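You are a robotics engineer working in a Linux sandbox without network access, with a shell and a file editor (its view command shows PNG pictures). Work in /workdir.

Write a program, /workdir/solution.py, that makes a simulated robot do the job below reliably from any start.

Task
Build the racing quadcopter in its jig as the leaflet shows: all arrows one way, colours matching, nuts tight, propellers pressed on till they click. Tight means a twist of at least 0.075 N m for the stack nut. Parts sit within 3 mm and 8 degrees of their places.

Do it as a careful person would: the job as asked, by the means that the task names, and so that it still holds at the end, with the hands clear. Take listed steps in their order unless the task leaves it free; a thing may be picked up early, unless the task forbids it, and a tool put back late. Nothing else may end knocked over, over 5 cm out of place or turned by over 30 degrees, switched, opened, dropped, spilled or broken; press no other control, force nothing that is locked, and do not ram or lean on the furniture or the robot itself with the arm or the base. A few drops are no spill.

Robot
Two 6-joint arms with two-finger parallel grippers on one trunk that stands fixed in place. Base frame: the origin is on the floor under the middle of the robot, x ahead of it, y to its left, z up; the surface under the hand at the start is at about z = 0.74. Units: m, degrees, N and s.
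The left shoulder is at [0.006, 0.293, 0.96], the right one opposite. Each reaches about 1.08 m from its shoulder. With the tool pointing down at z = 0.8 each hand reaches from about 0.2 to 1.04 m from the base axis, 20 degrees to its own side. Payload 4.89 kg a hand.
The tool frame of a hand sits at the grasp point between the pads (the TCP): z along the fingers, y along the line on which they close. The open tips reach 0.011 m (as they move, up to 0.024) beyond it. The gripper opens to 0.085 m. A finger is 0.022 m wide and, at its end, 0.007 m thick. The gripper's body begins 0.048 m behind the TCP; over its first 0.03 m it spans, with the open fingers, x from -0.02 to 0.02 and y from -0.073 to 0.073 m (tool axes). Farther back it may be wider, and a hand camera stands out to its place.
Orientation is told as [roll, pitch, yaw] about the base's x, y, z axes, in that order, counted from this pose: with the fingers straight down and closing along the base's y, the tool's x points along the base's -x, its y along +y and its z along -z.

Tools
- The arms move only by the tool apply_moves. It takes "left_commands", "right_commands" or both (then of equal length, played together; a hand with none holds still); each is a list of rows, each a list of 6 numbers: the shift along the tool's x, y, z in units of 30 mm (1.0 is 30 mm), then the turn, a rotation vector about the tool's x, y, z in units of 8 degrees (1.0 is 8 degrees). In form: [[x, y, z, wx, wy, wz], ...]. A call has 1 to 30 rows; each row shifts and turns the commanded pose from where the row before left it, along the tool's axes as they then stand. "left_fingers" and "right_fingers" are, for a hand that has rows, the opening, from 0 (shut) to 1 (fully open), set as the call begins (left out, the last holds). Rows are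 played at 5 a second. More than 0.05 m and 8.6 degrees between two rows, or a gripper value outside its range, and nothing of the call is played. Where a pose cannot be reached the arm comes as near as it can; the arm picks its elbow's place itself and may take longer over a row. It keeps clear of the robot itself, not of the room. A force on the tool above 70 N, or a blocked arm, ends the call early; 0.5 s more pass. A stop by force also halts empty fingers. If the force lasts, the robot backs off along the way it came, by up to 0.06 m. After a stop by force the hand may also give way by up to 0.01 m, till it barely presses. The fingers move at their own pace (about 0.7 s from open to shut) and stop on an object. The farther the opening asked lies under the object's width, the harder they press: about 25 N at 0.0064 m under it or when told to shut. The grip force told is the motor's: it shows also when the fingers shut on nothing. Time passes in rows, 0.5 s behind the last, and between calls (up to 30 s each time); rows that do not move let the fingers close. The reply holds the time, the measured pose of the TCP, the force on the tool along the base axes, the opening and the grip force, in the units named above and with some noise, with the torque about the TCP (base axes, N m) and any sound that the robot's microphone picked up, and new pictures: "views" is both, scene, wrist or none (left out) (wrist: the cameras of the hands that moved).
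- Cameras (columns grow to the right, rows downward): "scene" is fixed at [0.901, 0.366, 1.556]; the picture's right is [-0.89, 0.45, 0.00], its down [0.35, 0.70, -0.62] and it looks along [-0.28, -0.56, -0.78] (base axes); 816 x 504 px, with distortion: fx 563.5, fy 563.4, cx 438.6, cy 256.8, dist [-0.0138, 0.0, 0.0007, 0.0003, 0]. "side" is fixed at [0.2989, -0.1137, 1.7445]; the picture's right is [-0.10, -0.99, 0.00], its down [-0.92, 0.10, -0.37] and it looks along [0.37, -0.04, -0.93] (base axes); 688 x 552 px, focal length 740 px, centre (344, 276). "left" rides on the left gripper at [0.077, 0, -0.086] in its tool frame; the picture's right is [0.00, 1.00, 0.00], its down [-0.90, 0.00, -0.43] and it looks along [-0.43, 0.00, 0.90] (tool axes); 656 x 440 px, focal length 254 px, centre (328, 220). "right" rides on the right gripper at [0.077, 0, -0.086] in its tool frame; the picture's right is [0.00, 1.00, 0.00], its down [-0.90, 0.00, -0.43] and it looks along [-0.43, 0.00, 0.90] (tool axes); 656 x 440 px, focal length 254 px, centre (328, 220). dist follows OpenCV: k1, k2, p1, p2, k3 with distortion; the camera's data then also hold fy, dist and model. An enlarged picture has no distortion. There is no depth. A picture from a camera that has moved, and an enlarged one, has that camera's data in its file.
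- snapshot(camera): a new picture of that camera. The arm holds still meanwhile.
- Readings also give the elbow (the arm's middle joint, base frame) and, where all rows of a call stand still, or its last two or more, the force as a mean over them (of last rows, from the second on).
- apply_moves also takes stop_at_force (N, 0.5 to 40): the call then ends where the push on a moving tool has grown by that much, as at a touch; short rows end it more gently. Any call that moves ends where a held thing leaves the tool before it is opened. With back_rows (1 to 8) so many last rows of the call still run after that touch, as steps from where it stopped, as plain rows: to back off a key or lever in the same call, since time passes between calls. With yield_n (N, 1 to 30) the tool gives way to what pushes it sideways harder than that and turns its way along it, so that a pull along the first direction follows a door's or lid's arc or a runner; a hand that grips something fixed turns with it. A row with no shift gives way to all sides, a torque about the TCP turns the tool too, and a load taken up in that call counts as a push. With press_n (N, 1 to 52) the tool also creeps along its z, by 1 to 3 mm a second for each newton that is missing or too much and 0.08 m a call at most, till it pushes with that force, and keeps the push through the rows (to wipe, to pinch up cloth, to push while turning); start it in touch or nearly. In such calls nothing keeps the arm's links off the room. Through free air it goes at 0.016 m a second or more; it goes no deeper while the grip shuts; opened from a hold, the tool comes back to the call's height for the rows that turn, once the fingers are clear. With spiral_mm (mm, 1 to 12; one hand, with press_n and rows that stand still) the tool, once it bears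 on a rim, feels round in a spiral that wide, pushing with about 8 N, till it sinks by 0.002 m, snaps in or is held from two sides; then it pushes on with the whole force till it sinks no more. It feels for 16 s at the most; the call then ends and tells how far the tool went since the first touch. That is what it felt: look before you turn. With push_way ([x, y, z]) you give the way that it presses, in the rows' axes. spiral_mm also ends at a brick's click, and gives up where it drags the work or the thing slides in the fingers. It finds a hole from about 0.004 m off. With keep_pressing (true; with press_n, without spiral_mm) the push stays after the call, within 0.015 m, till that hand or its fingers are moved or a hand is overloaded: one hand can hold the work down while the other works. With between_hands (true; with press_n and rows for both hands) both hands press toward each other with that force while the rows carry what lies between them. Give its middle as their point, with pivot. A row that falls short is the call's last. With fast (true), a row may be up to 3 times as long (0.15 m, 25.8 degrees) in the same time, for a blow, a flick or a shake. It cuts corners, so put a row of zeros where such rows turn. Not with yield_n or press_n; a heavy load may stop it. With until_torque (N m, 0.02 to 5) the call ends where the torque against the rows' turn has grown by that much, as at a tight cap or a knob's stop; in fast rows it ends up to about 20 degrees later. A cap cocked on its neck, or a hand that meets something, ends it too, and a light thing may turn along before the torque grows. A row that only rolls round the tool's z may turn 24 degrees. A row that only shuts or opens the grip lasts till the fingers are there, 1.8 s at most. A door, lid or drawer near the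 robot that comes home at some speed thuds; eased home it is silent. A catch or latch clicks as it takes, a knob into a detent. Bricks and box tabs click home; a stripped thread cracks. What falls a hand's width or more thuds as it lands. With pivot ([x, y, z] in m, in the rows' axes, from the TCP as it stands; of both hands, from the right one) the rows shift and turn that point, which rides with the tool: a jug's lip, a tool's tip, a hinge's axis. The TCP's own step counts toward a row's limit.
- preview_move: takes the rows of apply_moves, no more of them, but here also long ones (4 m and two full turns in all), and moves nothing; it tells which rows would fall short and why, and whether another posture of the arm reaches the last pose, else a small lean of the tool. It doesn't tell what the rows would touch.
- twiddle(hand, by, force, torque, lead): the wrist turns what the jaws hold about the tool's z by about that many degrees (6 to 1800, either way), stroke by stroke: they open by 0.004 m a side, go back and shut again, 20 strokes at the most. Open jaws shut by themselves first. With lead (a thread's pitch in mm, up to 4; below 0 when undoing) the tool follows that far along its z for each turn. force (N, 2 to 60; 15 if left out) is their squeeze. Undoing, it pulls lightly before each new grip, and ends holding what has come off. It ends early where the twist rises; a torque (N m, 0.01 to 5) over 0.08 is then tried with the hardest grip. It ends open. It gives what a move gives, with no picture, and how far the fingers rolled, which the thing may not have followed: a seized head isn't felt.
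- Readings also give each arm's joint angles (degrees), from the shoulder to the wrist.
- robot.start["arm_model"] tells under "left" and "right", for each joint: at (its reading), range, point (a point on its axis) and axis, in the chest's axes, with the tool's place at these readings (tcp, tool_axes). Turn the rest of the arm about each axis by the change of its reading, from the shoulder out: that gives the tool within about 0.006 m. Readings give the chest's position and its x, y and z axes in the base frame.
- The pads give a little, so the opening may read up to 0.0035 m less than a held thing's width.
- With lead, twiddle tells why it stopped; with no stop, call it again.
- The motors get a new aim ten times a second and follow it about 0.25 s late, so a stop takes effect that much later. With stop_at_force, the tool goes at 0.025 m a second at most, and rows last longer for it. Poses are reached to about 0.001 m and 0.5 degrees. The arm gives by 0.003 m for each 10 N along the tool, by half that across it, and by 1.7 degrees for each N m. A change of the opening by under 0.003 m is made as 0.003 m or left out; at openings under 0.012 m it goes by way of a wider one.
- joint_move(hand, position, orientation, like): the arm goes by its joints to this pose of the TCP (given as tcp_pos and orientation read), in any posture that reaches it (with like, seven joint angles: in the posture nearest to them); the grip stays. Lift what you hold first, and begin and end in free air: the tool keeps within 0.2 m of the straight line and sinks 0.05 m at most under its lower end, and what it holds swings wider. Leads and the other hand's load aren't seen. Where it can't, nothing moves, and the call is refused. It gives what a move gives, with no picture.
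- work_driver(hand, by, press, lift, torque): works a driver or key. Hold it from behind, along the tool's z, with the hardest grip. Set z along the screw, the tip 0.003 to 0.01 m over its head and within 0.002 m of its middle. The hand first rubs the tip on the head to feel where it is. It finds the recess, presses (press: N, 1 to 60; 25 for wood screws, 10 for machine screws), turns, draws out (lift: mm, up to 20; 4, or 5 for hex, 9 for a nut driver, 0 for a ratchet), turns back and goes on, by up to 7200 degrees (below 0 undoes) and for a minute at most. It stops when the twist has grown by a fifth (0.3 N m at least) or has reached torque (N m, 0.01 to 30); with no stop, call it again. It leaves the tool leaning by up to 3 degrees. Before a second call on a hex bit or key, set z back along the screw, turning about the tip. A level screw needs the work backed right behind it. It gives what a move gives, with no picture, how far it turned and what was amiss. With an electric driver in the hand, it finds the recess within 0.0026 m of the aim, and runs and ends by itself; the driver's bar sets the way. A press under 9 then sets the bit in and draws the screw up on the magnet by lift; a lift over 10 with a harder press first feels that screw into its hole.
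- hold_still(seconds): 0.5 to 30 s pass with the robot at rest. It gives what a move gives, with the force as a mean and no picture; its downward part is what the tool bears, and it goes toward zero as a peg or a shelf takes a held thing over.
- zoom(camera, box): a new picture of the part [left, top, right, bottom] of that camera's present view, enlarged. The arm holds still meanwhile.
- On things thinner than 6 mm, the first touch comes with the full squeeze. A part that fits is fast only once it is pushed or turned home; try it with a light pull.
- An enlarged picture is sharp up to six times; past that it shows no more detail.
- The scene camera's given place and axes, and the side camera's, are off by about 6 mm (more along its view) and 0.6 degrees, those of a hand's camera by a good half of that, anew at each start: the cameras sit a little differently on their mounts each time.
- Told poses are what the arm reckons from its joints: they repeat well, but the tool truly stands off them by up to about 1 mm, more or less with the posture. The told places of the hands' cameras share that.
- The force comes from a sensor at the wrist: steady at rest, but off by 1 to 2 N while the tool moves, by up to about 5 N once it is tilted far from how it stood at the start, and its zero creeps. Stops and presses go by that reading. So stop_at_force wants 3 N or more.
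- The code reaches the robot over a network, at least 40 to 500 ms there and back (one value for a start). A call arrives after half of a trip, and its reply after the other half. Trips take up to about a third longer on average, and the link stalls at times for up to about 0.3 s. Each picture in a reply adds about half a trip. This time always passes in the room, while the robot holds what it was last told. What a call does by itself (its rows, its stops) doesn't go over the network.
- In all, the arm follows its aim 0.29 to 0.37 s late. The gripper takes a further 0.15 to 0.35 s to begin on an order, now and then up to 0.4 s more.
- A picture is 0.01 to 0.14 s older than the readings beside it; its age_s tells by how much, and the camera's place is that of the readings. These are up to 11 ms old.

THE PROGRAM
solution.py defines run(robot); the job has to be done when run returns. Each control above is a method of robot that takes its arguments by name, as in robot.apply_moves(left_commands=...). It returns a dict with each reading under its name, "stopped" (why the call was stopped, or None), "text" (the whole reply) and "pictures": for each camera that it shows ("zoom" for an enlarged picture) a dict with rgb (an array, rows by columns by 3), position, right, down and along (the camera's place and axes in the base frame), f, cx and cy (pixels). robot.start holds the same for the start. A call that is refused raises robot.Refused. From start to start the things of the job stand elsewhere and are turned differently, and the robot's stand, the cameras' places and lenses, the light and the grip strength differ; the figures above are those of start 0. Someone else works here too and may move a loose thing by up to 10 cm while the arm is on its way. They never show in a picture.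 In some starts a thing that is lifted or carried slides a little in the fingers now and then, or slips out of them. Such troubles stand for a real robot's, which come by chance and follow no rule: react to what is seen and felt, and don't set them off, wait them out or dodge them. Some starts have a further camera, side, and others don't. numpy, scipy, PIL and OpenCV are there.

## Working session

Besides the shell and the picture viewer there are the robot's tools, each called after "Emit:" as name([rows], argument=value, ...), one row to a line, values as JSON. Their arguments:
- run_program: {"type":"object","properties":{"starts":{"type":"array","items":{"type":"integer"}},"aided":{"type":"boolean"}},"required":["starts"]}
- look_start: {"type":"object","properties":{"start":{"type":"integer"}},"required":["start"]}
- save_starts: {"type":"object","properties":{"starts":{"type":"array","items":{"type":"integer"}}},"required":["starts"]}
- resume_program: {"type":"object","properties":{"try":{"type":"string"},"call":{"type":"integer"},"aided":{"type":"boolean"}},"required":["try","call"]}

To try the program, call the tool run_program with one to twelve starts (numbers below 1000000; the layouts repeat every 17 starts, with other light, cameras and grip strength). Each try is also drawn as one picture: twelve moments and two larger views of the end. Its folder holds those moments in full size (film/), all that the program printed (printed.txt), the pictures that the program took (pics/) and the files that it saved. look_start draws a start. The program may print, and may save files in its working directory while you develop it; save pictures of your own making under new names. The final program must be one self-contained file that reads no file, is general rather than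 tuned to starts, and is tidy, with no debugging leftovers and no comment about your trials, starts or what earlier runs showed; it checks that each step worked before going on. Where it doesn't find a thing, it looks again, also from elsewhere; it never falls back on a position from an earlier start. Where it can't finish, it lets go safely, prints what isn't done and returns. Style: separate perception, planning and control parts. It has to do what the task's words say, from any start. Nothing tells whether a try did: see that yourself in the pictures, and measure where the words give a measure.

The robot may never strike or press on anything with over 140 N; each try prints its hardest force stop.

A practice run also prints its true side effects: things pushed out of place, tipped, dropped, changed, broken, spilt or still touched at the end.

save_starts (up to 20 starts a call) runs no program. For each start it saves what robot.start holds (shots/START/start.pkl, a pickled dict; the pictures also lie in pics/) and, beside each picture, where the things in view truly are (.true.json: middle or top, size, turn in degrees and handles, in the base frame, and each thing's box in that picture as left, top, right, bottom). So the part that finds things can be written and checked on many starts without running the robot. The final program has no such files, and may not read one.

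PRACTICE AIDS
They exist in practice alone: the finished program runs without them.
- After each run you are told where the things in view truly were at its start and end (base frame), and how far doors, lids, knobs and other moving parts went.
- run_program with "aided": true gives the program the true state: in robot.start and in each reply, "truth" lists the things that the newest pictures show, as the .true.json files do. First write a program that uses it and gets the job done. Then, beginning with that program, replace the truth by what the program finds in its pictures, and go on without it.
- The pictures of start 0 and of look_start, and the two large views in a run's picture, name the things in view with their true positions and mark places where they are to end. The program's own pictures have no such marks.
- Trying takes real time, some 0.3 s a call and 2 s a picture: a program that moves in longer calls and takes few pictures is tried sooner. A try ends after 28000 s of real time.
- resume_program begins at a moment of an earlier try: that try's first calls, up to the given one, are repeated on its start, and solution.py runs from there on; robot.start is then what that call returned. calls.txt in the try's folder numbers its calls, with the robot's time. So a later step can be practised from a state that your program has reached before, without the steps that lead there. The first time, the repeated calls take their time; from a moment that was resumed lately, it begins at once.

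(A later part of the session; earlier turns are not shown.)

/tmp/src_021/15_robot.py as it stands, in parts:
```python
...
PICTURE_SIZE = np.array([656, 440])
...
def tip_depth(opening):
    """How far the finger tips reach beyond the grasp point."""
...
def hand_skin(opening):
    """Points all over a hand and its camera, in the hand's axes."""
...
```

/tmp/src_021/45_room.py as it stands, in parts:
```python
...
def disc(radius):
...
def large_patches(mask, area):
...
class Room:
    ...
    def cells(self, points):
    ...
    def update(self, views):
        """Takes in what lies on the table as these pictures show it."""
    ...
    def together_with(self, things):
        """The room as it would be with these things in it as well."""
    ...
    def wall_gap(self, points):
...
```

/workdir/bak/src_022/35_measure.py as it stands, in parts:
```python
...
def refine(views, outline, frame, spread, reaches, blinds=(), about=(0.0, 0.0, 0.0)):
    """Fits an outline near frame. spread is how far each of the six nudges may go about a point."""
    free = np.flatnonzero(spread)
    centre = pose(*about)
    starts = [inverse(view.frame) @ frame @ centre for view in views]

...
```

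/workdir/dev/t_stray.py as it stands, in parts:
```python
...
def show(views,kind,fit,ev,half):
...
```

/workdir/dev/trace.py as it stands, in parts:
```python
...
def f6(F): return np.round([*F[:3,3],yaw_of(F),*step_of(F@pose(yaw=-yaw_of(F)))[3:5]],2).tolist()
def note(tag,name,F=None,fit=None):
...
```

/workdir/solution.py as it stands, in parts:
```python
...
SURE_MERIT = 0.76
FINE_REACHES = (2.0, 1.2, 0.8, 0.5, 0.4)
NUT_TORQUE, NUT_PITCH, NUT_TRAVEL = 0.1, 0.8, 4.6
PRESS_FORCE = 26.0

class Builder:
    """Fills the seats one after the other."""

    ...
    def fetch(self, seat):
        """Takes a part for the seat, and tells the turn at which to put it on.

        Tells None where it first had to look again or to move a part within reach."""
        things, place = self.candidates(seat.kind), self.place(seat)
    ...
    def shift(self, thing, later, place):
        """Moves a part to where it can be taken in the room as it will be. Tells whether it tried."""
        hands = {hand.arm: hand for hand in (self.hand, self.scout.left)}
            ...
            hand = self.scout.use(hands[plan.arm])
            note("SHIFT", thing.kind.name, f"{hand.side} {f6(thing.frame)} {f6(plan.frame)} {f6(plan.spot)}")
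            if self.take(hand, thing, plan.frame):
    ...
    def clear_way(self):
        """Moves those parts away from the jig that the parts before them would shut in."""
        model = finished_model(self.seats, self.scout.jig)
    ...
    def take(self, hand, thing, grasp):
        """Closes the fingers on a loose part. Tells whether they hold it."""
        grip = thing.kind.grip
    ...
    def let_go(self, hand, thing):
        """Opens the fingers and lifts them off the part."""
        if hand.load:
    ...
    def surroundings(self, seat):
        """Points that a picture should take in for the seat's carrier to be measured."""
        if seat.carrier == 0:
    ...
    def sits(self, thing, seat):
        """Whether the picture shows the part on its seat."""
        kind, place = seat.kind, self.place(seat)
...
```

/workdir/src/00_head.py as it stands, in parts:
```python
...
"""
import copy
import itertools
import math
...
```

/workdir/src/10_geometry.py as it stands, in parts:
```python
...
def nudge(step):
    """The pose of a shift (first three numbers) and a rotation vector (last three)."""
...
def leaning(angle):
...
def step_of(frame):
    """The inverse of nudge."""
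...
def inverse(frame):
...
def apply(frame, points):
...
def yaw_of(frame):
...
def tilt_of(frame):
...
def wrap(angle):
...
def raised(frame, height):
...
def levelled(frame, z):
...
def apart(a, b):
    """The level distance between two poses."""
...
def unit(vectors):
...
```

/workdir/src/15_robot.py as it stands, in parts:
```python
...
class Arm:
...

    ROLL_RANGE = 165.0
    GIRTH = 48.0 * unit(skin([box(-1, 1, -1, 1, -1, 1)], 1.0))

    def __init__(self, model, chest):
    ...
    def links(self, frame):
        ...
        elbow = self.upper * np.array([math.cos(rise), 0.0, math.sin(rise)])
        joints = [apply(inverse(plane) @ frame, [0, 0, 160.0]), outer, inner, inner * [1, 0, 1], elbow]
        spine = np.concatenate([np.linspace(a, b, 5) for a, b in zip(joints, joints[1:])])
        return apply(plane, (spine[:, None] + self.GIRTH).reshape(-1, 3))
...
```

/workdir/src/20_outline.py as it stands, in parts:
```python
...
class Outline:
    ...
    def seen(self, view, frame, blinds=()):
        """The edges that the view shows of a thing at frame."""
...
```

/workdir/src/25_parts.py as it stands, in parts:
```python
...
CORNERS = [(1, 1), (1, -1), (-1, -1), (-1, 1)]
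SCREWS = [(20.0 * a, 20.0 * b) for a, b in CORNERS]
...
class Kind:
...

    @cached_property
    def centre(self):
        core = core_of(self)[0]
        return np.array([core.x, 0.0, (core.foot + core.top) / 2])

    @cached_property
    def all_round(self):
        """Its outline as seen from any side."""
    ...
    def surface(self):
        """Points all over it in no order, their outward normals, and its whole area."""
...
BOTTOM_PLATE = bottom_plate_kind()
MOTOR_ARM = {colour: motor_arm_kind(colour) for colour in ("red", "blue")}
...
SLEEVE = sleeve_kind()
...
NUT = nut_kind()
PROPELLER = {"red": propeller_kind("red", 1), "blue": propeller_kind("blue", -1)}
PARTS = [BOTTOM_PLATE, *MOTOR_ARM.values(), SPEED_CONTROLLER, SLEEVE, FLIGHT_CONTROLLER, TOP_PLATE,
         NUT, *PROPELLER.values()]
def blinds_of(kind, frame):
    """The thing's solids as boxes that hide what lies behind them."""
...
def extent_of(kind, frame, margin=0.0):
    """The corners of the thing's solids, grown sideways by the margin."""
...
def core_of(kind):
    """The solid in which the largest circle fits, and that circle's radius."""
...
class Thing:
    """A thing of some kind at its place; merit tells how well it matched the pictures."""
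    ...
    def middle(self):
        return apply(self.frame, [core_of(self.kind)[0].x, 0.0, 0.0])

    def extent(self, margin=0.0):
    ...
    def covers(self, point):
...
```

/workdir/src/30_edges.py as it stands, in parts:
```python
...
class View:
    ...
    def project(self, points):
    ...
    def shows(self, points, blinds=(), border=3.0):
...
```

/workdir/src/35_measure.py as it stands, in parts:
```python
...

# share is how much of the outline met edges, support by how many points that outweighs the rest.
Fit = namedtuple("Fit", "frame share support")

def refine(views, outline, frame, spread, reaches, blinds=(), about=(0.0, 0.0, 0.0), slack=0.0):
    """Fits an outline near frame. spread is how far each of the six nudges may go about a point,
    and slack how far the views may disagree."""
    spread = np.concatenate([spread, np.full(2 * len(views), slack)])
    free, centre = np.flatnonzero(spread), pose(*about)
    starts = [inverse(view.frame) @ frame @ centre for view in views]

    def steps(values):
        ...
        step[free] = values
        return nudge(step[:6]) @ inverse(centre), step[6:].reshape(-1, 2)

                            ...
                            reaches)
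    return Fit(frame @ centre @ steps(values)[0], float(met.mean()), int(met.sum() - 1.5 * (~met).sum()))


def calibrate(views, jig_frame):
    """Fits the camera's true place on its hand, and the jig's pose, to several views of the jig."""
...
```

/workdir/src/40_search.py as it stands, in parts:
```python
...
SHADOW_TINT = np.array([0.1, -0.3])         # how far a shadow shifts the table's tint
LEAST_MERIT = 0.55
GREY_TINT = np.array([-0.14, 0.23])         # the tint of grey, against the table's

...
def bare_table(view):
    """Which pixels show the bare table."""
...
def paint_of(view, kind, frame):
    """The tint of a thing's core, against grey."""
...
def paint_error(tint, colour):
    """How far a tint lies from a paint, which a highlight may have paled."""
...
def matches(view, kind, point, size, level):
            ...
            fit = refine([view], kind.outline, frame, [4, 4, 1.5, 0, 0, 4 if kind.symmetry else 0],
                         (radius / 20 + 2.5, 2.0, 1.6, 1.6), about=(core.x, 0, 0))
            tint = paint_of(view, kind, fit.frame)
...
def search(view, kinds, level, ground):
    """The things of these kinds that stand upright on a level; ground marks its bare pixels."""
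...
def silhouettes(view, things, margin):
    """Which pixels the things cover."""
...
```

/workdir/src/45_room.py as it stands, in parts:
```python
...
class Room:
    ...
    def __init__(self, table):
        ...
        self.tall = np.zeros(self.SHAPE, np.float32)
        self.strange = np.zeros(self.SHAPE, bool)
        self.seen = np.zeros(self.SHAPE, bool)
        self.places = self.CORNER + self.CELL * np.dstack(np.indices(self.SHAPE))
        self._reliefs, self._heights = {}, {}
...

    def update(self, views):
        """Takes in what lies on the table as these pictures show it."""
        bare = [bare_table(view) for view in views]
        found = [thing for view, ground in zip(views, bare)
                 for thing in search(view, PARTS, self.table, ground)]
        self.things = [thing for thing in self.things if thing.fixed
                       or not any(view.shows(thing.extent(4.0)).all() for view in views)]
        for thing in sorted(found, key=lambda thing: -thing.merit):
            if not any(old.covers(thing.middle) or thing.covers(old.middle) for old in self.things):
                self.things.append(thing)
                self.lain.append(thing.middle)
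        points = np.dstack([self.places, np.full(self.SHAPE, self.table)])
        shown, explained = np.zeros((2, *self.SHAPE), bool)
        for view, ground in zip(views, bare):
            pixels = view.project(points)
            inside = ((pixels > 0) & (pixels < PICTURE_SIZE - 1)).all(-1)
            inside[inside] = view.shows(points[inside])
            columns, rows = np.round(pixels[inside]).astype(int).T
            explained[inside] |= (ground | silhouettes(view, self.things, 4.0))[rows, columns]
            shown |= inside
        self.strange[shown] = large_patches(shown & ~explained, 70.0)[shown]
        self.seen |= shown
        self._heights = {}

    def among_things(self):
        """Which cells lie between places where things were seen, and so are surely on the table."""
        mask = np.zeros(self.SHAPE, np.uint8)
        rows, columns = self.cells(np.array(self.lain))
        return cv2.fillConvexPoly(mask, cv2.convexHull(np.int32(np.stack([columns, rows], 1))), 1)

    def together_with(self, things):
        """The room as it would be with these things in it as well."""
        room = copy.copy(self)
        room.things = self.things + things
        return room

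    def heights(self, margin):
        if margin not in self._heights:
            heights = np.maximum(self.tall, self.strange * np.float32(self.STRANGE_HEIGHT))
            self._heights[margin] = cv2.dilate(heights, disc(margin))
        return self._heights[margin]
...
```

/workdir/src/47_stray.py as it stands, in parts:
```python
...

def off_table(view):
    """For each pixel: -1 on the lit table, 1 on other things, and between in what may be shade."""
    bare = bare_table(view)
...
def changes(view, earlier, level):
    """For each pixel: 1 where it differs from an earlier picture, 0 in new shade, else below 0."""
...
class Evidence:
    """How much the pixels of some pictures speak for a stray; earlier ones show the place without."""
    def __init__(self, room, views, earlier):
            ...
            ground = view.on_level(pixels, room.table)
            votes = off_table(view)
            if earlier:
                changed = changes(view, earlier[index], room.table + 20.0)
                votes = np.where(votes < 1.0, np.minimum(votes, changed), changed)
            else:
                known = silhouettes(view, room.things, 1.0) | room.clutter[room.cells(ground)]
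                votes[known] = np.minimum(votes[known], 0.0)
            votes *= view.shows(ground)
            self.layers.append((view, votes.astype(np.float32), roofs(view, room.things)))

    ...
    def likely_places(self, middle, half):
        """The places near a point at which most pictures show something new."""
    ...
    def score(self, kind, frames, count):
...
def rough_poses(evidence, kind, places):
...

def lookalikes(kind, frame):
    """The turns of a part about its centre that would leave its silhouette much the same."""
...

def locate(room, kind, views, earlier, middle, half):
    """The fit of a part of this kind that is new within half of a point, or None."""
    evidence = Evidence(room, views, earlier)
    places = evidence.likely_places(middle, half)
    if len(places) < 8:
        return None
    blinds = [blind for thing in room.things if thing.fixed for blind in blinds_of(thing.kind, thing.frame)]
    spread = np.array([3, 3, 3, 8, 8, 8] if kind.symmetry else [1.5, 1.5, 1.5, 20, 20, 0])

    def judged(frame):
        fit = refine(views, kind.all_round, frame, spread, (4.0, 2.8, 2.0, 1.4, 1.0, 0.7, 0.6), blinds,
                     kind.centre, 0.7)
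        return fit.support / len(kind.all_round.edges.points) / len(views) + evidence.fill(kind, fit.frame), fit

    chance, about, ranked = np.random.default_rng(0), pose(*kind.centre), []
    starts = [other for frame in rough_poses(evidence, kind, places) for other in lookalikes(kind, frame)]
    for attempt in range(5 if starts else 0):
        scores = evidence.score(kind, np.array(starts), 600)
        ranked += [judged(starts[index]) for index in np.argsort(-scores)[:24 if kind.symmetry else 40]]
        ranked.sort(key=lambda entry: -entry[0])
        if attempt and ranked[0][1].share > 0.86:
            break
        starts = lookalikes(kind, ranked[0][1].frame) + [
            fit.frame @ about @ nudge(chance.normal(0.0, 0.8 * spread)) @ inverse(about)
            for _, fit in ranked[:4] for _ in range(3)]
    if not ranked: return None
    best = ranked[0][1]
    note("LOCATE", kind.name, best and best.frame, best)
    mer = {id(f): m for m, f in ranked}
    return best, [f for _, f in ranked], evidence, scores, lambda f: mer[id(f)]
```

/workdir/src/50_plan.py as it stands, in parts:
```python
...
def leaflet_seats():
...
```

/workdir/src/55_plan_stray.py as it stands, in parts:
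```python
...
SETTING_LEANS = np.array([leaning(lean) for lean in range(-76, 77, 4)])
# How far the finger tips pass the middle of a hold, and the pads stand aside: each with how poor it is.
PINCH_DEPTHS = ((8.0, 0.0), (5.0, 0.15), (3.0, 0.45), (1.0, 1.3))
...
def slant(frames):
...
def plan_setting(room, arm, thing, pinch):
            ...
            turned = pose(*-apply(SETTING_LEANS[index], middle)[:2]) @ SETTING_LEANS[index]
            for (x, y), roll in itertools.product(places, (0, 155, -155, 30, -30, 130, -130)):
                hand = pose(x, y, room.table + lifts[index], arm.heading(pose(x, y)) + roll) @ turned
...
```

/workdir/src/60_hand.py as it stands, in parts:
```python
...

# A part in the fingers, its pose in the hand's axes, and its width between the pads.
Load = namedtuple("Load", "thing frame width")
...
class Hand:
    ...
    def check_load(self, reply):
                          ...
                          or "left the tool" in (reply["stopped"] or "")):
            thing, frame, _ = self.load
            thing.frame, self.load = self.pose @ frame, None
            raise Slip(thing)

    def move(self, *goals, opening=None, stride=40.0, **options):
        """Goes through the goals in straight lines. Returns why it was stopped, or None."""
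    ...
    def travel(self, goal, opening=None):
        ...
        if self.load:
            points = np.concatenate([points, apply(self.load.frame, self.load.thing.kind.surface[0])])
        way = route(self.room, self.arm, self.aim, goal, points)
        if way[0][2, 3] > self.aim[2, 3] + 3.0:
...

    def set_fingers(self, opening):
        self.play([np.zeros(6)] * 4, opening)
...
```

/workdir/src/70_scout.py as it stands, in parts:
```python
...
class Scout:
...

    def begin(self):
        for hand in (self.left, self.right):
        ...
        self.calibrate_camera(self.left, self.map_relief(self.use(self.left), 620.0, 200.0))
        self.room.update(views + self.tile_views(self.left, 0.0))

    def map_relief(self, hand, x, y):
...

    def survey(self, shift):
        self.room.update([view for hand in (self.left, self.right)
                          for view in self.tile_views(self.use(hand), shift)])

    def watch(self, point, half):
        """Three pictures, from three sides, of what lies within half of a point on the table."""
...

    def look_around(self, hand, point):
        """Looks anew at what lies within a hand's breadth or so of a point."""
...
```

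```bash
cd /workdir; python3 - <<'E'
def sub(p,*pairs):
    s=open(p).read()
    for a,b in pairs:
        assert a in s,(p,a)
        s=s.replace(a,b)
    open(p,'w').write(s)
sub('src/15_robot.py',
('''        joints = [apply(inverse(plane) @ frame, [0, 0, 160.0]), outer, inner, inner * [1, 0, 1], elbow]
''','''        heel = inner * [1, 0, 1]
        joints = [apply(inverse(plane) @ frame, [0, 0, 160.0]), outer, inner + 20.0 * unit(inner - outer),
                  heel + self.OVERHANG * unit(heel - elbow), elbow]
'''),
('''    ROLL_RANGE = 165.0
''','''    ROLL_RANGE = 165.0
    OVERHANG = 50.0             # of the forearm, beyond the first wrist joint
'''))
sub('src/35_measure.py',
("about=(0.0, 0.0, 0.0), slack=0.0","about=pose(), slack=0.0"),
('''spread is how far each of the six nudges may go about a point,
    and slack how far the views may disagree."""''','''spread is how far each of the six nudges may go in the axes
    about, which are given in the outline's, and slack how far the views may disagree."""'''),
("    free, centre = np.flatnonzero(spread), pose(*about)\n","    free = np.flatnonzero(spread)\n"),
("@ frame @ centre for","@ frame @ about for"),("inverse(centre)","inverse(about)"),("Fit(frame @ centre @","Fit(frame @ about @"),
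('''def calibrate(''','''def best_of(fits):
    return max(fits, key=lambda fit: fit.support)


def calibrate('''))
sub('src/40_search.py',("about=(core.x, 0, 0))","about=pose(core.x))"))
s=open('src/47_stray.py').read(); a=s.index("def locate(")
s=s[:a]+'''def locate(room, kind, views, earlier, middle, half):
    """A part of this kind that is new within half of a point, or None."""
    evidence = Evidence(room, views, earlier)
    places = evidence.likely_places(middle, half)
    starts = [other for frame in (rough_poses(evidence, kind, places) if len(places) > 8 else ())
              for other in lookalikes(kind, frame)]
    if not starts:
        return None
    spread = np.array([3, 3, 3, 8, 8, 8] if kind.symmetry else [1.5, 1.5, 1.5, 20, 20, 0])
    chance, about, blinds, ranked = np.random.default_rng(0), pose(*kind.centre), room.blinds(), []
    for attempt in range(5):
        for index in np.argsort(-evidence.score(kind, np.array(starts), 600))[:24 if kind.symmetry else 40]:
            fit = refine(views, kind.all_round, starts[index], spread, STRAY_REACHES, blinds, about, 0.7)
            edges = fit.support / len(kind.all_round.edges.points) / len(views)
            ranked.append((edges + evidence.fill(kind, fit.frame), fit))
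        ranked.sort(key=lambda entry: -entry[0])
        best = ranked[0][1]
        if attempt and best.share > 0.86:
            break
        starts = lookalikes(kind, best.frame) + [
            fit.frame @ about @ nudge(chance.normal(0.0, 0.8 * spread)) @ inverse(about)
            for _, fit in ranked[:4] for _ in range(3)]
    filled = 4.0 * evidence.score(kind, best.frame[None], 900)[0] / kind.surface[2]
    note("LOCATE", kind.name, f"{f6(best.frame)} tilt {tilt_of(best.frame):.0f} filled {filled:.2f}", best)
    if best.share < 0.72 or filled < 0.1:
        return None
    same_both_ways = kind is SLEEVE and tilt_of(best.frame) > 90.0
    return Thing(kind, turned_over(kind, best.frame) if same_both_ways else best.frame)


def is_upright(view, kind, frame):
    """Whether a part seen at frame shows its top rather than its underside."""
    top, underside = (refine([view], kind.all_round, other, [1, 1, 0.1, 0, 0, 1], FINE_REACHES)
                      for other in (frame, turned_over(kind, frame)))
    note("UPRIGHT", kind.name, f"{top.support} {underside.support}")
    return top.support >= underside.support
'''
s=s.replace('''def lookalikes(''','''def turned_over(kind, frame):
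    return frame @ pose(*kind.centre) @ nudge([0, 0, 0, 180, 0, 0]) @ pose(*-kind.centre)


def lookalikes(''')
s=s.replace('''
def off_table''','''
STRAY_REACHES = (4.0, 2.8, 2.0, 1.4, 1.0, 0.7, 0.6)


def off_table''',1)
a=s.index("            votes = off_table(view)"); b=s.index("            self.layers.append")
s=s[:a]+'''            votes = off_table(view)
            if earlier:
                changed = changes(view, earlier[index], room.table + 20.0)
                votes = np.where(votes < 1.0, np.minimum(votes, changed), changed)
                known = silhouettes(view, [thing for thing in room.things if not thing.fixed], 1.0)
            else:
                known = silhouettes(view, room.things, 1.0) | room.clutter[room.cells(ground)]
            votes = np.where(known, np.minimum(votes, 0.0), votes) * view.shows(ground)
'''+s[b:]
open('src/47_stray.py','w').write(s)
sub('src/35_measure.py',('''# share is how''','''FINE_REACHES = (2.0, 1.2, 0.8, 0.5, 0.4)

# share is how'''))
sub('src/25_parts.py',
('''        return apply(self.frame, [core_of(self.kind)[0].x, 0.0, 0.0])''','''        return apply(self.frame, self.kind.centre)'''),
('''    @cached_property
    def all_round''','''    @cached_property
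    def reach(self):
        """How far it reaches from its centre."""
        return float(np.linalg.norm(self.surface[0] - self.centre, axis=1).max())

    @cached_property
    def all_round'''))
s=open('src/45_room.py').read()
a=s.index("    def update(self"); b=s.index("    def among_things")
s=s[:a]+'''    def update(self, views):
        """Takes in what lies on the table as these pictures show it."""
        found = [thing for view in views for thing in search(view, PARTS, self.table, bare_table(view))
                 if thing.merit > SURE_MERIT or not self.clutter[self.cells(thing.middle)]]
        self.things = [thing for thing in self.things if thing.fixed
                       or not any(view.shows(thing.extent(4.0)).all() for view in views)]
        for thing in sorted(found, key=lambda thing: -thing.merit):
            if not any(old.covers(thing.middle) or thing.covers(old.middle) for old in self.things):
                self.things.append(thing)
                self.lain.append(thing.middle)
        self.map_strange(views)

    def map_strange(self, views):
        """Marks where the pictures show neither the bare table nor a known thing."""
        points = np.dstack([self.places, np.full(self.SHAPE, self.table)])
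        shown, explained = np.zeros((2, *self.SHAPE), bool)
        for view in views:
            pixels = view.project(points)
            inside = ((pixels > 0) & (pixels < PICTURE_SIZE - 1)).all(-1)
            inside[inside] = view.shows(points[inside])
            columns, rows = np.round(pixels[inside]).astype(int).T
            explained[inside] |= (bare_table(view) | silhouettes(view, self.things, 4.0))[rows, columns]
            shown |= inside
        self.strange[shown] = large_patches(shown & ~explained, 50.0)[shown]
        self.seen |= shown
        self._heights = {}

    def loose(self, kind):
        """The loose parts of a kind, the surest first."""
        return sorted((thing for thing in self.things if thing.kind is kind and not thing.fixed),
                      key=lambda thing: -thing.merit)

    def cover(self, thing, margin):
        """Which cells lie under a thing that lies anyhow, or within margin of that."""
        mask = np.zeros(self.SHAPE, np.uint8)
        mask[self.cells(apply(thing.frame, thing.kind.surface[0]))] = 1
        return cv2.dilate(mask, disc(margin)) > 0

    def dismiss(self, thing):
        """Counts what was taken for a part as something foreign, to be left alone."""
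        self.things.remove(thing)
        self.strange |= self.cover(thing, 3.0)
        self.clutter |= self.cover(thing, 6.0)
        self._heights = {}

    def explain(self, thing):
        """Clears the strange patches that a part accounts for."""
        self.strange &= self.clutter | ~self.cover(thing, 24.0)
        self._heights = {}

    def odd_places(self, near):
        """The middles of the strange patches that were not there at first, the nearest first."""
        _, _, sizes, middles = cv2.connectedComponentsWithStats(np.uint8(self.strange & ~self.clutter))
        places = self.CORNER + self.CELL * middles[1:][sizes[1:, cv2.CC_STAT_AREA] > 5, ::-1]
        return sorted((place for place in places if self.wall_gap(place[None]) > 0.0),
                      key=lambda place: np.hypot(*(place - near[:2])))

    def blinds(self, without=None):
        """The boxes of the fixed things, which hide what lies behind them."""
        return [blind for thing in self.things if thing.fixed and thing is not without
                for blind in blinds_of(thing.kind, thing.frame)]

'''+s[b:]
s=s.replace('''        self.strange = np.zeros(self.SHAPE, bool)
        self.seen = np.zeros(self.SHAPE, bool)
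''','''        self.seen, self.strange, self.clutter = np.zeros((3, *self.SHAPE), bool)
''')
open('src/45_room.py','w').write(s)
sub('src/40_search.py',("LEAST_MERIT = 0.55\n","LEAST_MERIT, SURE_MERIT = 0.55, 0.78\n"))
sub('src/55_plan_stray.py',("(0, 155, -155, 30, -30, 130, -130)","SETTING_ROLLS"),
("# How far the finger tips pass","SETTING_ROLLS = (0, 30, -30, 155, -155, 70, -70, 110, -110)\n# How far the finger tips pass"))
sub('src/60_hand.py',
('''            thing.frame, self.load = self.pose @ frame, None
            raise Slip(thing)''','''            thing.frame, self.load = self.pose @ frame, None
            self.set_fingers(width + RELEASE_GAP)
            self.move(raised(self.aim, 60.0))
            raise Slip(thing)'''),
("thing, frame, _ = self.load","thing, frame, width = self.load"),
('''            points = np.concatenate([points, apply(self.load.frame, self.load.thing.kind.surface[0])])
''','''            held = self.load.thing.kind.surface[0][:700]
            points = np.concatenate([points, *(apply(leaning(angle) @ self.load.frame, held)
                                               for angle in (-DROOP, DROOP))])
'''),
('''# A part in the fingers''','''DROOP = 7.0         # how far a part is allowed to turn between the pads on its way

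# A part in the fingers'''))
s=open('src/70_scout.py').read()
s=s.replace('''        self.room.update(views + self.tile_views(self.left, 0.0))
''','''        self.take_stock(views + self.tile_views(self.left, 0.0), kinds)

    def take_stock(self, views, kinds):
        """Finds the parts that are needed. Whatever else lies on the table is clutter."""
        room = self.room
        room.update(views)
        if any(sum(thing.merit > SURE_MERIT for thing in room.loose(kind)) < kinds.count(kind)
               for kind in kinds):
            room.update(views + self.survey(70.0))
        for kind in PARTS:
            note("STOCK", kind.name, [round(thing.merit, 2) for thing in room.loose(kind)])
            for thing in room.loose(kind)[kinds.count(kind):]:
                if thing.merit < SURE_MERIT:
                    room.dismiss(thing)
        room.clutter |= cv2.dilate(np.uint8(room.strange | ~room.seen | (room.tall > 0)), disc(3)) > 0
''').replace("def begin(self):","def begin(self, kinds):")
a=s.index("    def survey(self"); b=s.index("    def watch(")
s=s[:a]+'''    def survey(self, shift):
        return [view for hand in (self.left, self.right) for view in self.tile_views(self.use(hand), shift)]

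'''+s[b:]
a=s.index("    def look_around(")
s=s[:a]+'''    def look_around(self, point):
        """Pictures of what lies within two hands' breadth or so of a point."""
        hand = self.use(self.right)
        return [self.look_down(hand, point[0] + ahead, point[1], TILE_HALF, 360.0) for ahead in (-70.0, 70.0)]
'''
open('src/70_scout.py','w').write(s)
E
cat > src/75_rescue.py <<'E'
# ======================================================================================
# Control: bringing a stray part back onto the table, the right way up
# ======================================================================================

JIG_WATCH = 150.0


def lies_at(thing, place):
    """Whether a part lies in a pose, give or take what pictures from afar cannot tell."""
    kind, error = thing.kind, inverse(place) @ thing.frame
    if np.linalg.norm(apply(error, kind.centre) - kind.centre) > 2.2:
        return False
    if not kind.symmetry:
        return tilt_of(error) < 12.0
    return tilt_of(error) < 2.5 and abs(wrap(yaw_of(error) * 360.0 / kind.symmetry)) < 8.0


class Rescuer:
    """Finds a part that has fallen, takes it up as it lies and stands it on the table."""

    def __init__(self, scout):
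        self.scout, self.room = scout, scout.room
        self.earlier = None

    def remember(self):
        """Takes the pictures of the jig against which a fallen part will show."""
        self.earlier = self.scout.watch(self.scout.jig.middle, JIG_WATCH)

    def seek_on_jig(self, kind):
        middle = self.scout.jig.middle
        views = self.scout.watch(middle, JIG_WATCH)
        return locate(self.room, kind, views, self.earlier, middle, JIG_WATCH + 20.0)

    def seek_at(self, kind, point):
        half = min(kind.reach + 60.0, JIG_WATCH)
        return locate(self.room, kind, self.scout.watch(point, half), None, point, half)

    def sightings(self, kind, near, carefully):
        """Looks for a stray ever farther from where it was last. One that was let go carefully,
        and not over the jig, is first looked for right there."""
        from_jig = np.hypot(*(near - self.scout.jig.middle)[:2])
        if carefully and from_jig > JIG_WATCH:
            yield self.seek_at(kind, near)
        if from_jig < 350.0:
            yield self.seek_on_jig(kind)
        tried = []
        for shift, count in ((None, 3), (0.0, 8), (70.0, 8)):
            self.room.map_strange(self.scout.look_around(near) if shift is None else self.scout.survey(shift))
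            note("ODD", kind.name, np.round(self.room.odd_places(near)).tolist())
            for place in self.room.odd_places(near)[:count]:
                if sum(np.hypot(*(place - other)) < 30.0 for other in tried) < 2:
                    tried.append(place)
                    yield self.seek_at(kind, place)
            if shift is not None:
                yield self.seek_on_jig(kind)

    def recover(self, kind, near, carefully=False, place=None):
        """Makes a stray a loose part again. Should it lie in its place, it is returned instead."""
        spurned = []
        for _ in range(10):
            thing = next(filter(None, self.sightings(kind, near, carefully)), None)
            if thing is None:
                raise Trouble(f"a {kind.name} was not found")
            self.room.explain(thing)
            if place is not None and lies_at(thing, place):
                return thing
            if lies_at(thing, levelled(thing.frame, self.room.table)):
                self.room.things.append(Thing(kind, levelled(thing.frame, self.room.table)))
                return None
            carefully = self.stand_up(thing, spurned)
            near = thing.middle
        raise Trouble(f"a fallen {kind.name} could not be stood up")

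    def stand_up(self, thing, spurned):
        """Tries to move a stray to a free spot, as upright as can be. Tells whether it did not slip."""
        for hand in (self.scout.right, self.scout.left):
            pinch = plan_pinch(self.room, hand.arm, thing, spurned)
            setting = plan_setting(self.room, hand.arm, thing, pinch) if pinch else None
            if setting is not None:
                note("RESCUE", thing.kind.name, f"{hand.side} {f6(thing.frame @ pinch.frame)} {f6(setting)} {slant(setting @ inverse(pinch.frame)):.0f}")
                try:
                    if self.take_up(self.scout.use(hand), thing, pinch):
                        self.set_down(hand, setting, pinch.opening)
                    else:
                        spurned.append(thing.frame @ pinch.frame)
                except Slip:
                    return False
                return True
        raise Trouble(f"no way was found to take up a fallen {thing.kind.name}")

    def take_up(self, hand, thing, pinch):
        """Closes the fingers on a stray and lifts it a little. Tells whether they hold it."""
        goal = thing.frame @ pinch.frame
        top = apply(thing.frame, thing.kind.surface[0])[:, 2].max()
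        rise = max(top + 6.0 - apply(goal, hand_skin(round(pinch.opening)))[:, 2].min(), 12.0)
        above = drawn_back(goal, rise / math.hypot(goal[2, 0], goal[2, 2]))
        hand.travel(raised(above, 30.0), pinch.opening)
        hand.move(above, stride=15.0)
        hand.lower(goal, 4.0)
        if np.abs(step_of(inverse(goal) @ hand.pose)).max() < 3.0:
            hand.set_fingers(0.0)
            if -4.5 < hand.width - pinch.width < 3.5:
                hand.load = Load(thing, inverse(hand.pose) @ thing.frame, pinch.width)
                if not hand.lower(raised(hand.aim, 16.0), 10.0):
                    return True
                hand.load = None
                hand.lower(goal, 10.0)
            hand.set_fingers(pinch.opening)
        hand.move(above, raised(above, 30.0), stride=15.0)
        return False

    def set_down(self, hand, setting, opening):
        thing = hand.load.thing
        hand.travel(raised(setting, 12.0 + 0.25 * thing.kind.reach))
        hand.lower(raised(setting, -6.0), 4.0)
        thing.frame, hand.load = hand.pose @ hand.load.frame, None
        hand.set_fingers(opening)
        hand.move(hand.aim @ pose(z=45.0), stride=15.0)
        hand.move(raised(hand.aim, 60.0))

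    def put_back(self, hand):
        """Puts the part in the hand down on a free spot."""
        thing, frame, width = hand.load
        hand.move(raised(hand.aim, 40.0), stride=10.0)
        thing.frame = hand.pose @ frame
        pinch = Pinch(inverse(frame), width, width + GRASP_GAP)
        setting = plan_setting(self.room, hand.arm, thing, pinch)
        if setting is None:
            raise Trouble(f"no free spot was found for a {thing.kind.name}")
        self.set_down(hand, setting, pinch.opening)
E
cat > src/80_build.py <<'E'
# ======================================================================================
# Control: taking the parts and fitting them
# ======================================================================================

SURE_SHARE = 0.7            # of an outline that has to meet edges for a part to count as seen
NUT_TORQUE, NUT_PITCH, NUT_TRAVEL = 0.1, 0.8, 4.6
PRESS_FORCE = 26.0


class Builder:
    """Fills the seats one after the other."""

    def __init__(self, link):
        self.link = link
        self.scout = Scout(link)
        self.rescuer = Rescuer(self.scout)
        self.room, self.hand = self.scout.room, self.scout.right
        self.seats = leaflet_seats()
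        self.fitted = []

    def build(self):
        self.scout.begin([seat.kind for seat in self.seats])
        self.rescuer.remember()
        self.clear_way()
        for seat in self.seats:
            thing = self.fill(seat)
            thing.frame, thing.fixed = levelled(thing.frame, self.place(seat)[2, 3]), True
            self.room.things.append(thing)
            self.fitted.append(thing)
            self.rescuer.remember()

    def withdraw(self):
        """Puts down whatever a hand still holds, and takes both hands clear."""
        for hand in (self.hand, self.scout.left):
            with contextlib.suppress(Trouble, Slip):
                if hand.load:
                    self.rescuer.put_back(hand)
            with contextlib.suppress(Trouble, Slip):
                if hand.load:
                    hand.lower(raised(hand.aim, self.room.table - hand.aim[2, 3]), 4.0)
                    self.let_go(hand, hand.load.thing)
                self.scout.park(hand)

    def carrier(self, seat):
        return self.scout.jig if seat.carrier is None else self.fitted[seat.carrier]

    def place(self, seat):
        return self.carrier(seat).frame @ seat.frame

    def fill(self, seat):
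        """Fits a part to the seat, and returns it."""
        needs_fastening = seat.kind is NUT or seat.kind in PROPELLER.values()
        for _ in range(14):
            done = slipped = False
            try:
                turn = self.fetch(seat)
                if turn is None:
                    continue
                thing = self.hand.load.thing
                done = self.put_on(seat, turn)
                if done and self.sits(thing, seat):
                    return thing
                if self.hand.load:
                    self.rescuer.put_back(self.hand)
            except Slip as slip:
                thing, slipped = slip.args[0], True
                note("SLIP", thing.kind.name, thing.frame)
            may_sit = thing.kind is seat.kind and (done or not needs_fastening)
            thing = self.rescuer.recover(thing.kind, thing.middle, not slipped,
                                         self.place(seat) if may_sit else None)
            if thing:
                return thing
        raise Trouble(f"a {seat.kind.name} could not be fitted")

    def candidates(self, kind):
        """The loose parts of a kind, the nearest first; doubtful ones only where there are no others."""
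        if not self.room.loose(kind):
            self.room.update(self.scout.survey(70.0))
        if not self.room.loose(kind):
            self.rescuer.recover(kind, self.scout.jig.middle)
        things = self.room.loose(kind)
        return sorted((thing for thing in things if thing.merit >= min(SURE_MERIT, things[0].merit)),
                      key=lambda thing: apart(thing.frame, self.scout.jig.frame))

    def fetch(self, seat):
        """Takes a part for the seat, and tells the turn at which to put it on.

        Tells None where it first had to look again or to move a part within reach."""
        things, place = self.candidates(seat.kind), self.place(seat)
        for thing in things:
            grasp = plan_fitting(self.room, self.hand.arm, thing, thing.frame, place)
            if grasp:
                return grasp.turn if self.take(self.scout.use(self.hand), thing, grasp.frame) else None
        if not any(self.shift(thing, self.room, place) for thing in things):
            self.room.things.remove(things[0])
            carefully = self.rescuer.stand_up(things[0], [])
            self.rescuer.recover(seat.kind, things[0].middle, carefully)
        return None

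    def shift(self, thing, later, place):
        """Moves a part to where it can be taken in the room as it will be. Tells whether it tried."""
        hands = {hand.arm: hand for hand in (self.hand, self.scout.left)}
        plan = plan_shift(later, self.hand.arm, thing, any_grasps(self.room, list(hands), thing), place)
        if plan:
            hand = self.scout.use(hands[plan.arm])
            note("SHIFT", thing.kind.name, f"{hand.side} {f6(thing.frame)} {f6(plan.frame)} {f6(plan.spot)}")
            if self.take(hand, thing, plan.frame):
                self.put_down(hand, plan.spot)
        return plan is not None

    def clear_way(self):
        """Moves those parts away from the jig that the parts before them would shut in."""
        model = finished_model(self.seats, self.scout.jig)
        for thing in [thing for thing in self.room.things if not thing.fixed]:
            last = max(index for index, seat in enumerate(self.seats) if seat.kind is thing.kind)
            later = self.room.together_with(model[:last])
            if apart(thing.frame, self.scout.jig.frame) < 220.0 and thing in self.room.things \
                    and thing.merit > SURE_MERIT and not any_grasps(later, [self.hand.arm], thing):
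                try:
                    self.shift(thing, later, model[last].frame)
                except Slip:
                    self.rescuer.recover(thing.kind, thing.middle)

    def find_again(self, thing):
        """Deals with a loose part that was not as it had been seen."""
        if thing.merit < SURE_MERIT:
            self.room.dismiss(thing)
        else:
            self.room.things.remove(thing)
            self.rescuer.recover(thing.kind, thing.middle, carefully=True)

    def confirm(self, hand, thing):
        """Measures a loose part from close by. Tells whether it stands as it was taken to."""
        kind = thing.kind
        view = hand.look(thing.extent(12.0))
        fit = refine([view], kind.outline, thing.frame, [5, 5, 0.05, 0, 0, 5 if kind.symmetry else 0],
                     (7.0, 5.0, 3.0, *FINE_REACHES), about=pose(kind.grip.x))
        note("CONFIRM", kind.name, inverse(thing.frame) @ fit.frame, fit)
        if fit.share < SURE_SHARE or not (kind is SLEEVE or is_upright(view, kind, fit.frame)):
            return False
        thing.frame, thing.merit = fit.frame, 1.0
        thing.tint = (thing.tint + paint_of(view, kind, fit.frame)) / 2
        for twins in (MOTOR_ARM.values(), PROPELLER.values()):
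            if kind in twins:
                thing.kind = min(twins, key=lambda twin: paint_error(thing.tint, twin.colour))
        return True

    def take(self, hand, thing, grasp):
        """Closes the fingers on a loose part. Tells whether they hold it."""
        kind, grip = thing.kind, thing.kind.grip
        hand.travel(raised(thing.frame @ grasp, 55.0), grip.width + GRASP_GAP)
        if self.confirm(hand, thing):
            if thing.kind is not kind:
                return False
            goal = thing.frame @ grasp
            hand.move(raised(goal, 22.0 if kind is BOTTOM_PLATE else core_of(kind)[0].top + 4.0), stride=20.0)
            hand.lower(goal, 5.0)
            if hand.pose[2, 3] < goal[2, 3] + 2.0:
                hand.set_fingers(0.0)
                if -4.5 < hand.width - grip.width < 2.0:
                    self.room.things.remove(thing)
                    held = inverse(hand.pose) @ thing.frame
                    hand.load = Load(thing, pose(y=-apply(held, [grip.x, 0.0, 0.0])[1]) @ held, grip.width)
                    self.measure_grasp(hand)
                    return True
                hand.set_fingers(grip.width + GRASP_GAP)
            hand.move(raised(hand.aim, 55.0))
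        self.find_again(thing)
        return False

    def measure_grasp(self, hand):
        """Measures where the fingers have pushed a part that still stands on the table."""
        thing, frame, _ = hand.load
        kind, view = thing.kind, hand.look(thing.extent(5.0))
        fit = refine([view], kind.outline, view.hand @ frame, [1.5, 1.5, 0.05, 0, 0, 2 if kind.symmetry else 0],
                     FINE_REACHES, about=pose(kind.grip.x))
        note("GRASP", kind.name, inverse(view.hand @ frame) @ fit.frame, fit)
        if fit.share > 0.5:
            hand.load = hand.load._replace(frame=inverse(view.hand) @ fit.frame)

    def measure_load(self, view):
        """Measures how the part has slid in the fingers. Tells whether it is fit to be put on."""
        hand, (thing, frame, _) = self.hand, self.hand.load
        kind = thing.kind
        pads = inverse(frame) @ pose(z=5.0 - tip_depth(kind.grip.width))

        def fitted(drop, pivot, spread):
            start = view.hand @ frame @ pads @ pose(z=-drop) @ leaning(pivot) @ inverse(pads)
            return refine([view], kind.outline, start, spread, (5.0, 3.0, *FINE_REACHES), about=pads)

        fit = fitted(0.0, 0.0, [0.3, 0.3, 4, 1, 2, 1] if kind.symmetry else [0.3, 0.3, 4, 0, 0, 0])
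        if fit.share < 0.8:
            spread = [2, 0.5, 3, 2, 4, 2] if kind.symmetry else [1.5, 0.3, 3, 0, 0, 0]
            other = best_of(fitted(drop, pivot, spread) for drop in (0.0, 6.0)
                            for pivot in ((0, -6, 6, -12, 12) if kind.symmetry else (0,)))
            fit = other if other.share > fit.share + 0.08 else fit
        note("HELD", kind.name, inverse(view.hand @ frame) @ fit.frame, fit)
        if fit.share > 0.6:
            hand.load = hand.load._replace(frame=inverse(view.hand) @ fit.frame)
        return fit.share > 0.6 and tilt_of(hand.load.frame) < DROOP

    def measure_carrier(self, view, seat):
        """Measures the thing that carries the seat. A motor arm may have swung a little."""
        carrier, (thing, frame, _) = self.carrier(seat), self.hand.load
        blinds = self.room.blinds(carrier) + blinds_of(thing.kind, view.hand @ frame)
        swings = (0.0, -1.3, 1.3, -2.6, 2.6) if seat.carrier else (0.0,)
        fit = best_of(refine([view], carrier.kind.outline, carrier.frame @ pose(20.0, yaw=swing) @ pose(-20.0),
                             [1, 1, 0.3, 0, 0, 0.7], FINE_REACHES, blinds, pose(*seat.frame[:3, 3]))
                      for swing in swings)
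        note("TARGET", carrier.kind.name, inverse(carrier.frame @ seat.frame) @ fit.frame @ seat.frame, fit)
        if fit.share > 0.5:
            carrier.frame = fit.frame

    def let_go(self, hand, thing):
        """Opens the fingers and lifts them off the part."""
        if hand.load:
            thing.frame, hand.load = hand.pose @ hand.load.frame, None
        hand.set_fingers(max(hand.width, thing.kind.grip.width + RELEASE_GAP))
        hand.move(raised(hand.aim, 55.0), stride=15.0)

    def put_down(self, hand, spot):
        thing, goal = hand.load.thing, spot @ inverse(hand.load.frame)
        hand.travel(raised(goal, 16.0))
        hand.lower(raised(goal, -3.0), 4.0)
        self.let_go(hand, thing)
        thing.frame = levelled(thing.frame, self.room.table)
        self.room.things.append(thing)

    def surroundings(self, seat):
        """Points that a picture should take in for the seat's carrier to be measured."""
        if seat.carrier == 0:
            return apply(self.carrier(seat).frame, [(x, y, z) for x, y in SCREWS for z in (35.0, 56.0)])
        if seat.carrier is None:
            return apply(self.place(seat), [(60.0 * a, 35.0 * b, 0.0) for a, b in CORNERS])
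        return apply(self.place(seat), [(20.0 * a, 20.0 * b, 0.0) for a, b in CORNERS])

    def put_on(self, seat, turn):
        """Brings the part in the hand onto its seat, makes it fast and lets go. Tells whether it did."""
        hand, kind, thing = self.hand, seat.kind, self.hand.load.thing

        def goal():
            return self.place(seat) @ pose(yaw=turn) @ inverse(hand.load.frame)

        for attempt in range(4):
            hover = raised(goal(), seat.entry + max(14.0, 0.22 * kind.reach))
            if attempt:
                hand.move(raised(hand.aim, hover[2, 3] - hand.aim[2, 3]), stride=8.0)
            else:
                hand.travel(hover)
            held = extent_of(kind, hand.pose @ hand.load.frame, 2.0)
            view = hand.look(np.concatenate([held, self.surroundings(seat)]))
            if not self.measure_load(view):
                return False
            self.measure_carrier(view, seat)
            hole = (28.3, 0.0, 0.0) if kind in MOTOR_ARM.values() else (0.0, 0.0, 0.0)
            hand.settle(raised(goal(), seat.entry + 3.0), apply(hand.load.frame, hole))
            hand.lower(raised(goal(), -3.0), 4.0 if kind is NUT else 8.0)
            note("DEPTH", kind.name, inverse(goal()) @ hand.pose)
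            if hand.pose[2, 3] - goal()[2, 3] < (NUT_TRAVEL + 1.0 if kind is NUT else 2.5):
                fast = self.tighten(self.place(seat)) if kind is NUT \
                    else kind not in PROPELLER.values() or self.press_home()
                self.let_go(hand, thing)
                return fast
        return False

    def tighten(self, place):
        """Screws the nut in the hand down. Tells whether it got tight."""
        hand = self.hand
        hand.load.thing.frame, hand.load = place, None
        for _ in range(6):
            reply = self.link.call("twiddle", hand=hand.side, by=720, force=15, torque=NUT_TORQUE,
                                   lead=NUT_PITCH)
            hand.aim = hand.pose
            if "torque" in (reply["stopped"] or ""):
                return True
            hand.move(pose(*place[:2, 3], hand.aim[2, 3], yaw_of(hand.aim)))
        return False

    def press_home(self):
        """Presses the propeller on, at need again with shut fingers. Tells whether it clicked."""
        hand, thing = self.hand, self.hand.load.thing
        thing.frame, hand.load = hand.pose @ hand.load.frame, None
        if hand.press(PRESS_FORCE):
            return True
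        self.let_go(hand, thing)
        top = apply(thing.frame, [0.0, 0.0, core_of(thing.kind)[0].top + tip_depth(0.0)])
        touch = pose(*top, yaw_of(hand.aim))
        hand.move(raised(touch, 8.0), opening=0.0, stride=8.0)
        hand.lower(raised(touch, -4.0), 4.0)
        clicked = hand.press(PRESS_FORCE + 6.0)
        hand.move(raised(hand.aim, 10.0))
        return clicked

    def sits(self, thing, seat):
        """Whether the picture shows the part on its seat."""
        kind, place = seat.kind, self.place(seat)
        if kind.symmetry == 180:
            place = place @ pose(yaw=180 * round(yaw_of(inverse(place) @ thing.frame) / 180))
        view = self.hand.look(np.concatenate([extent_of(kind, place, 6.0), self.surroundings(seat)]))
        spread = [1, 1, 2, 1, 1, 1.5] if kind.symmetry else [0.3, 0.3, 3, 0, 0, 0]
        fit = refine([view], kind.outline, place, spread, (3.0, *FINE_REACHES), about=pose(kind.grip.x))
        note("SEAT", kind.name, inverse(place) @ fit.frame, fit)
        thing.frame = fit.frame
        return fit.share > 0.5 and np.abs(step_of(inverse(place) @ fit.frame)).max() < 2.5


def run(robot):
    builder = Builder(Link(robot))
    try:
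        builder.build()
    except Trouble as trouble:
        left = ", ".join(seat.kind.name for seat in builder.seats[len(builder.fitted):])
        print(f"Stopped, because {trouble}. Not fitted: {left or 'nothing'}.")
    builder.withdraw()
E
python3 - <<'E'
p='/workdir/src/00_head.py'; s=open(p).read(); s=s.replace("import copy\n","import contextlib\nimport copy\n"); open(p,'w').write(s)
p='/workdir/src/60_hand.py'; s=open(p).read()
s=s.replace('''    def set_fingers(''','''    def press(self, force):
        """Pushes down with that force and eases off again. Tells whether something clicked."""
        reply = self.play([np.zeros(6)] * 8, press_n=force)
        self.play([np.array([0.0, 0.0, 0.3 * force, 0.0, 0.0, 0.0])])
        self.aim = self.pose
        return "heard" in reply["text"]

    def set_fingers(''')
open(p,'w').write(s)
E
python3 dev/build.py dev/trace.py; grep -h "heard" runs/021*/trace.txt | sed 's/.*g=[0-9.]*//' | sort | uniq -c | sort -rn | head; grep -h -c heard runs/022*/trace.txt
```

```text
built 2428 lines
     11  heard: snap
4
0
0
0
0
1
```

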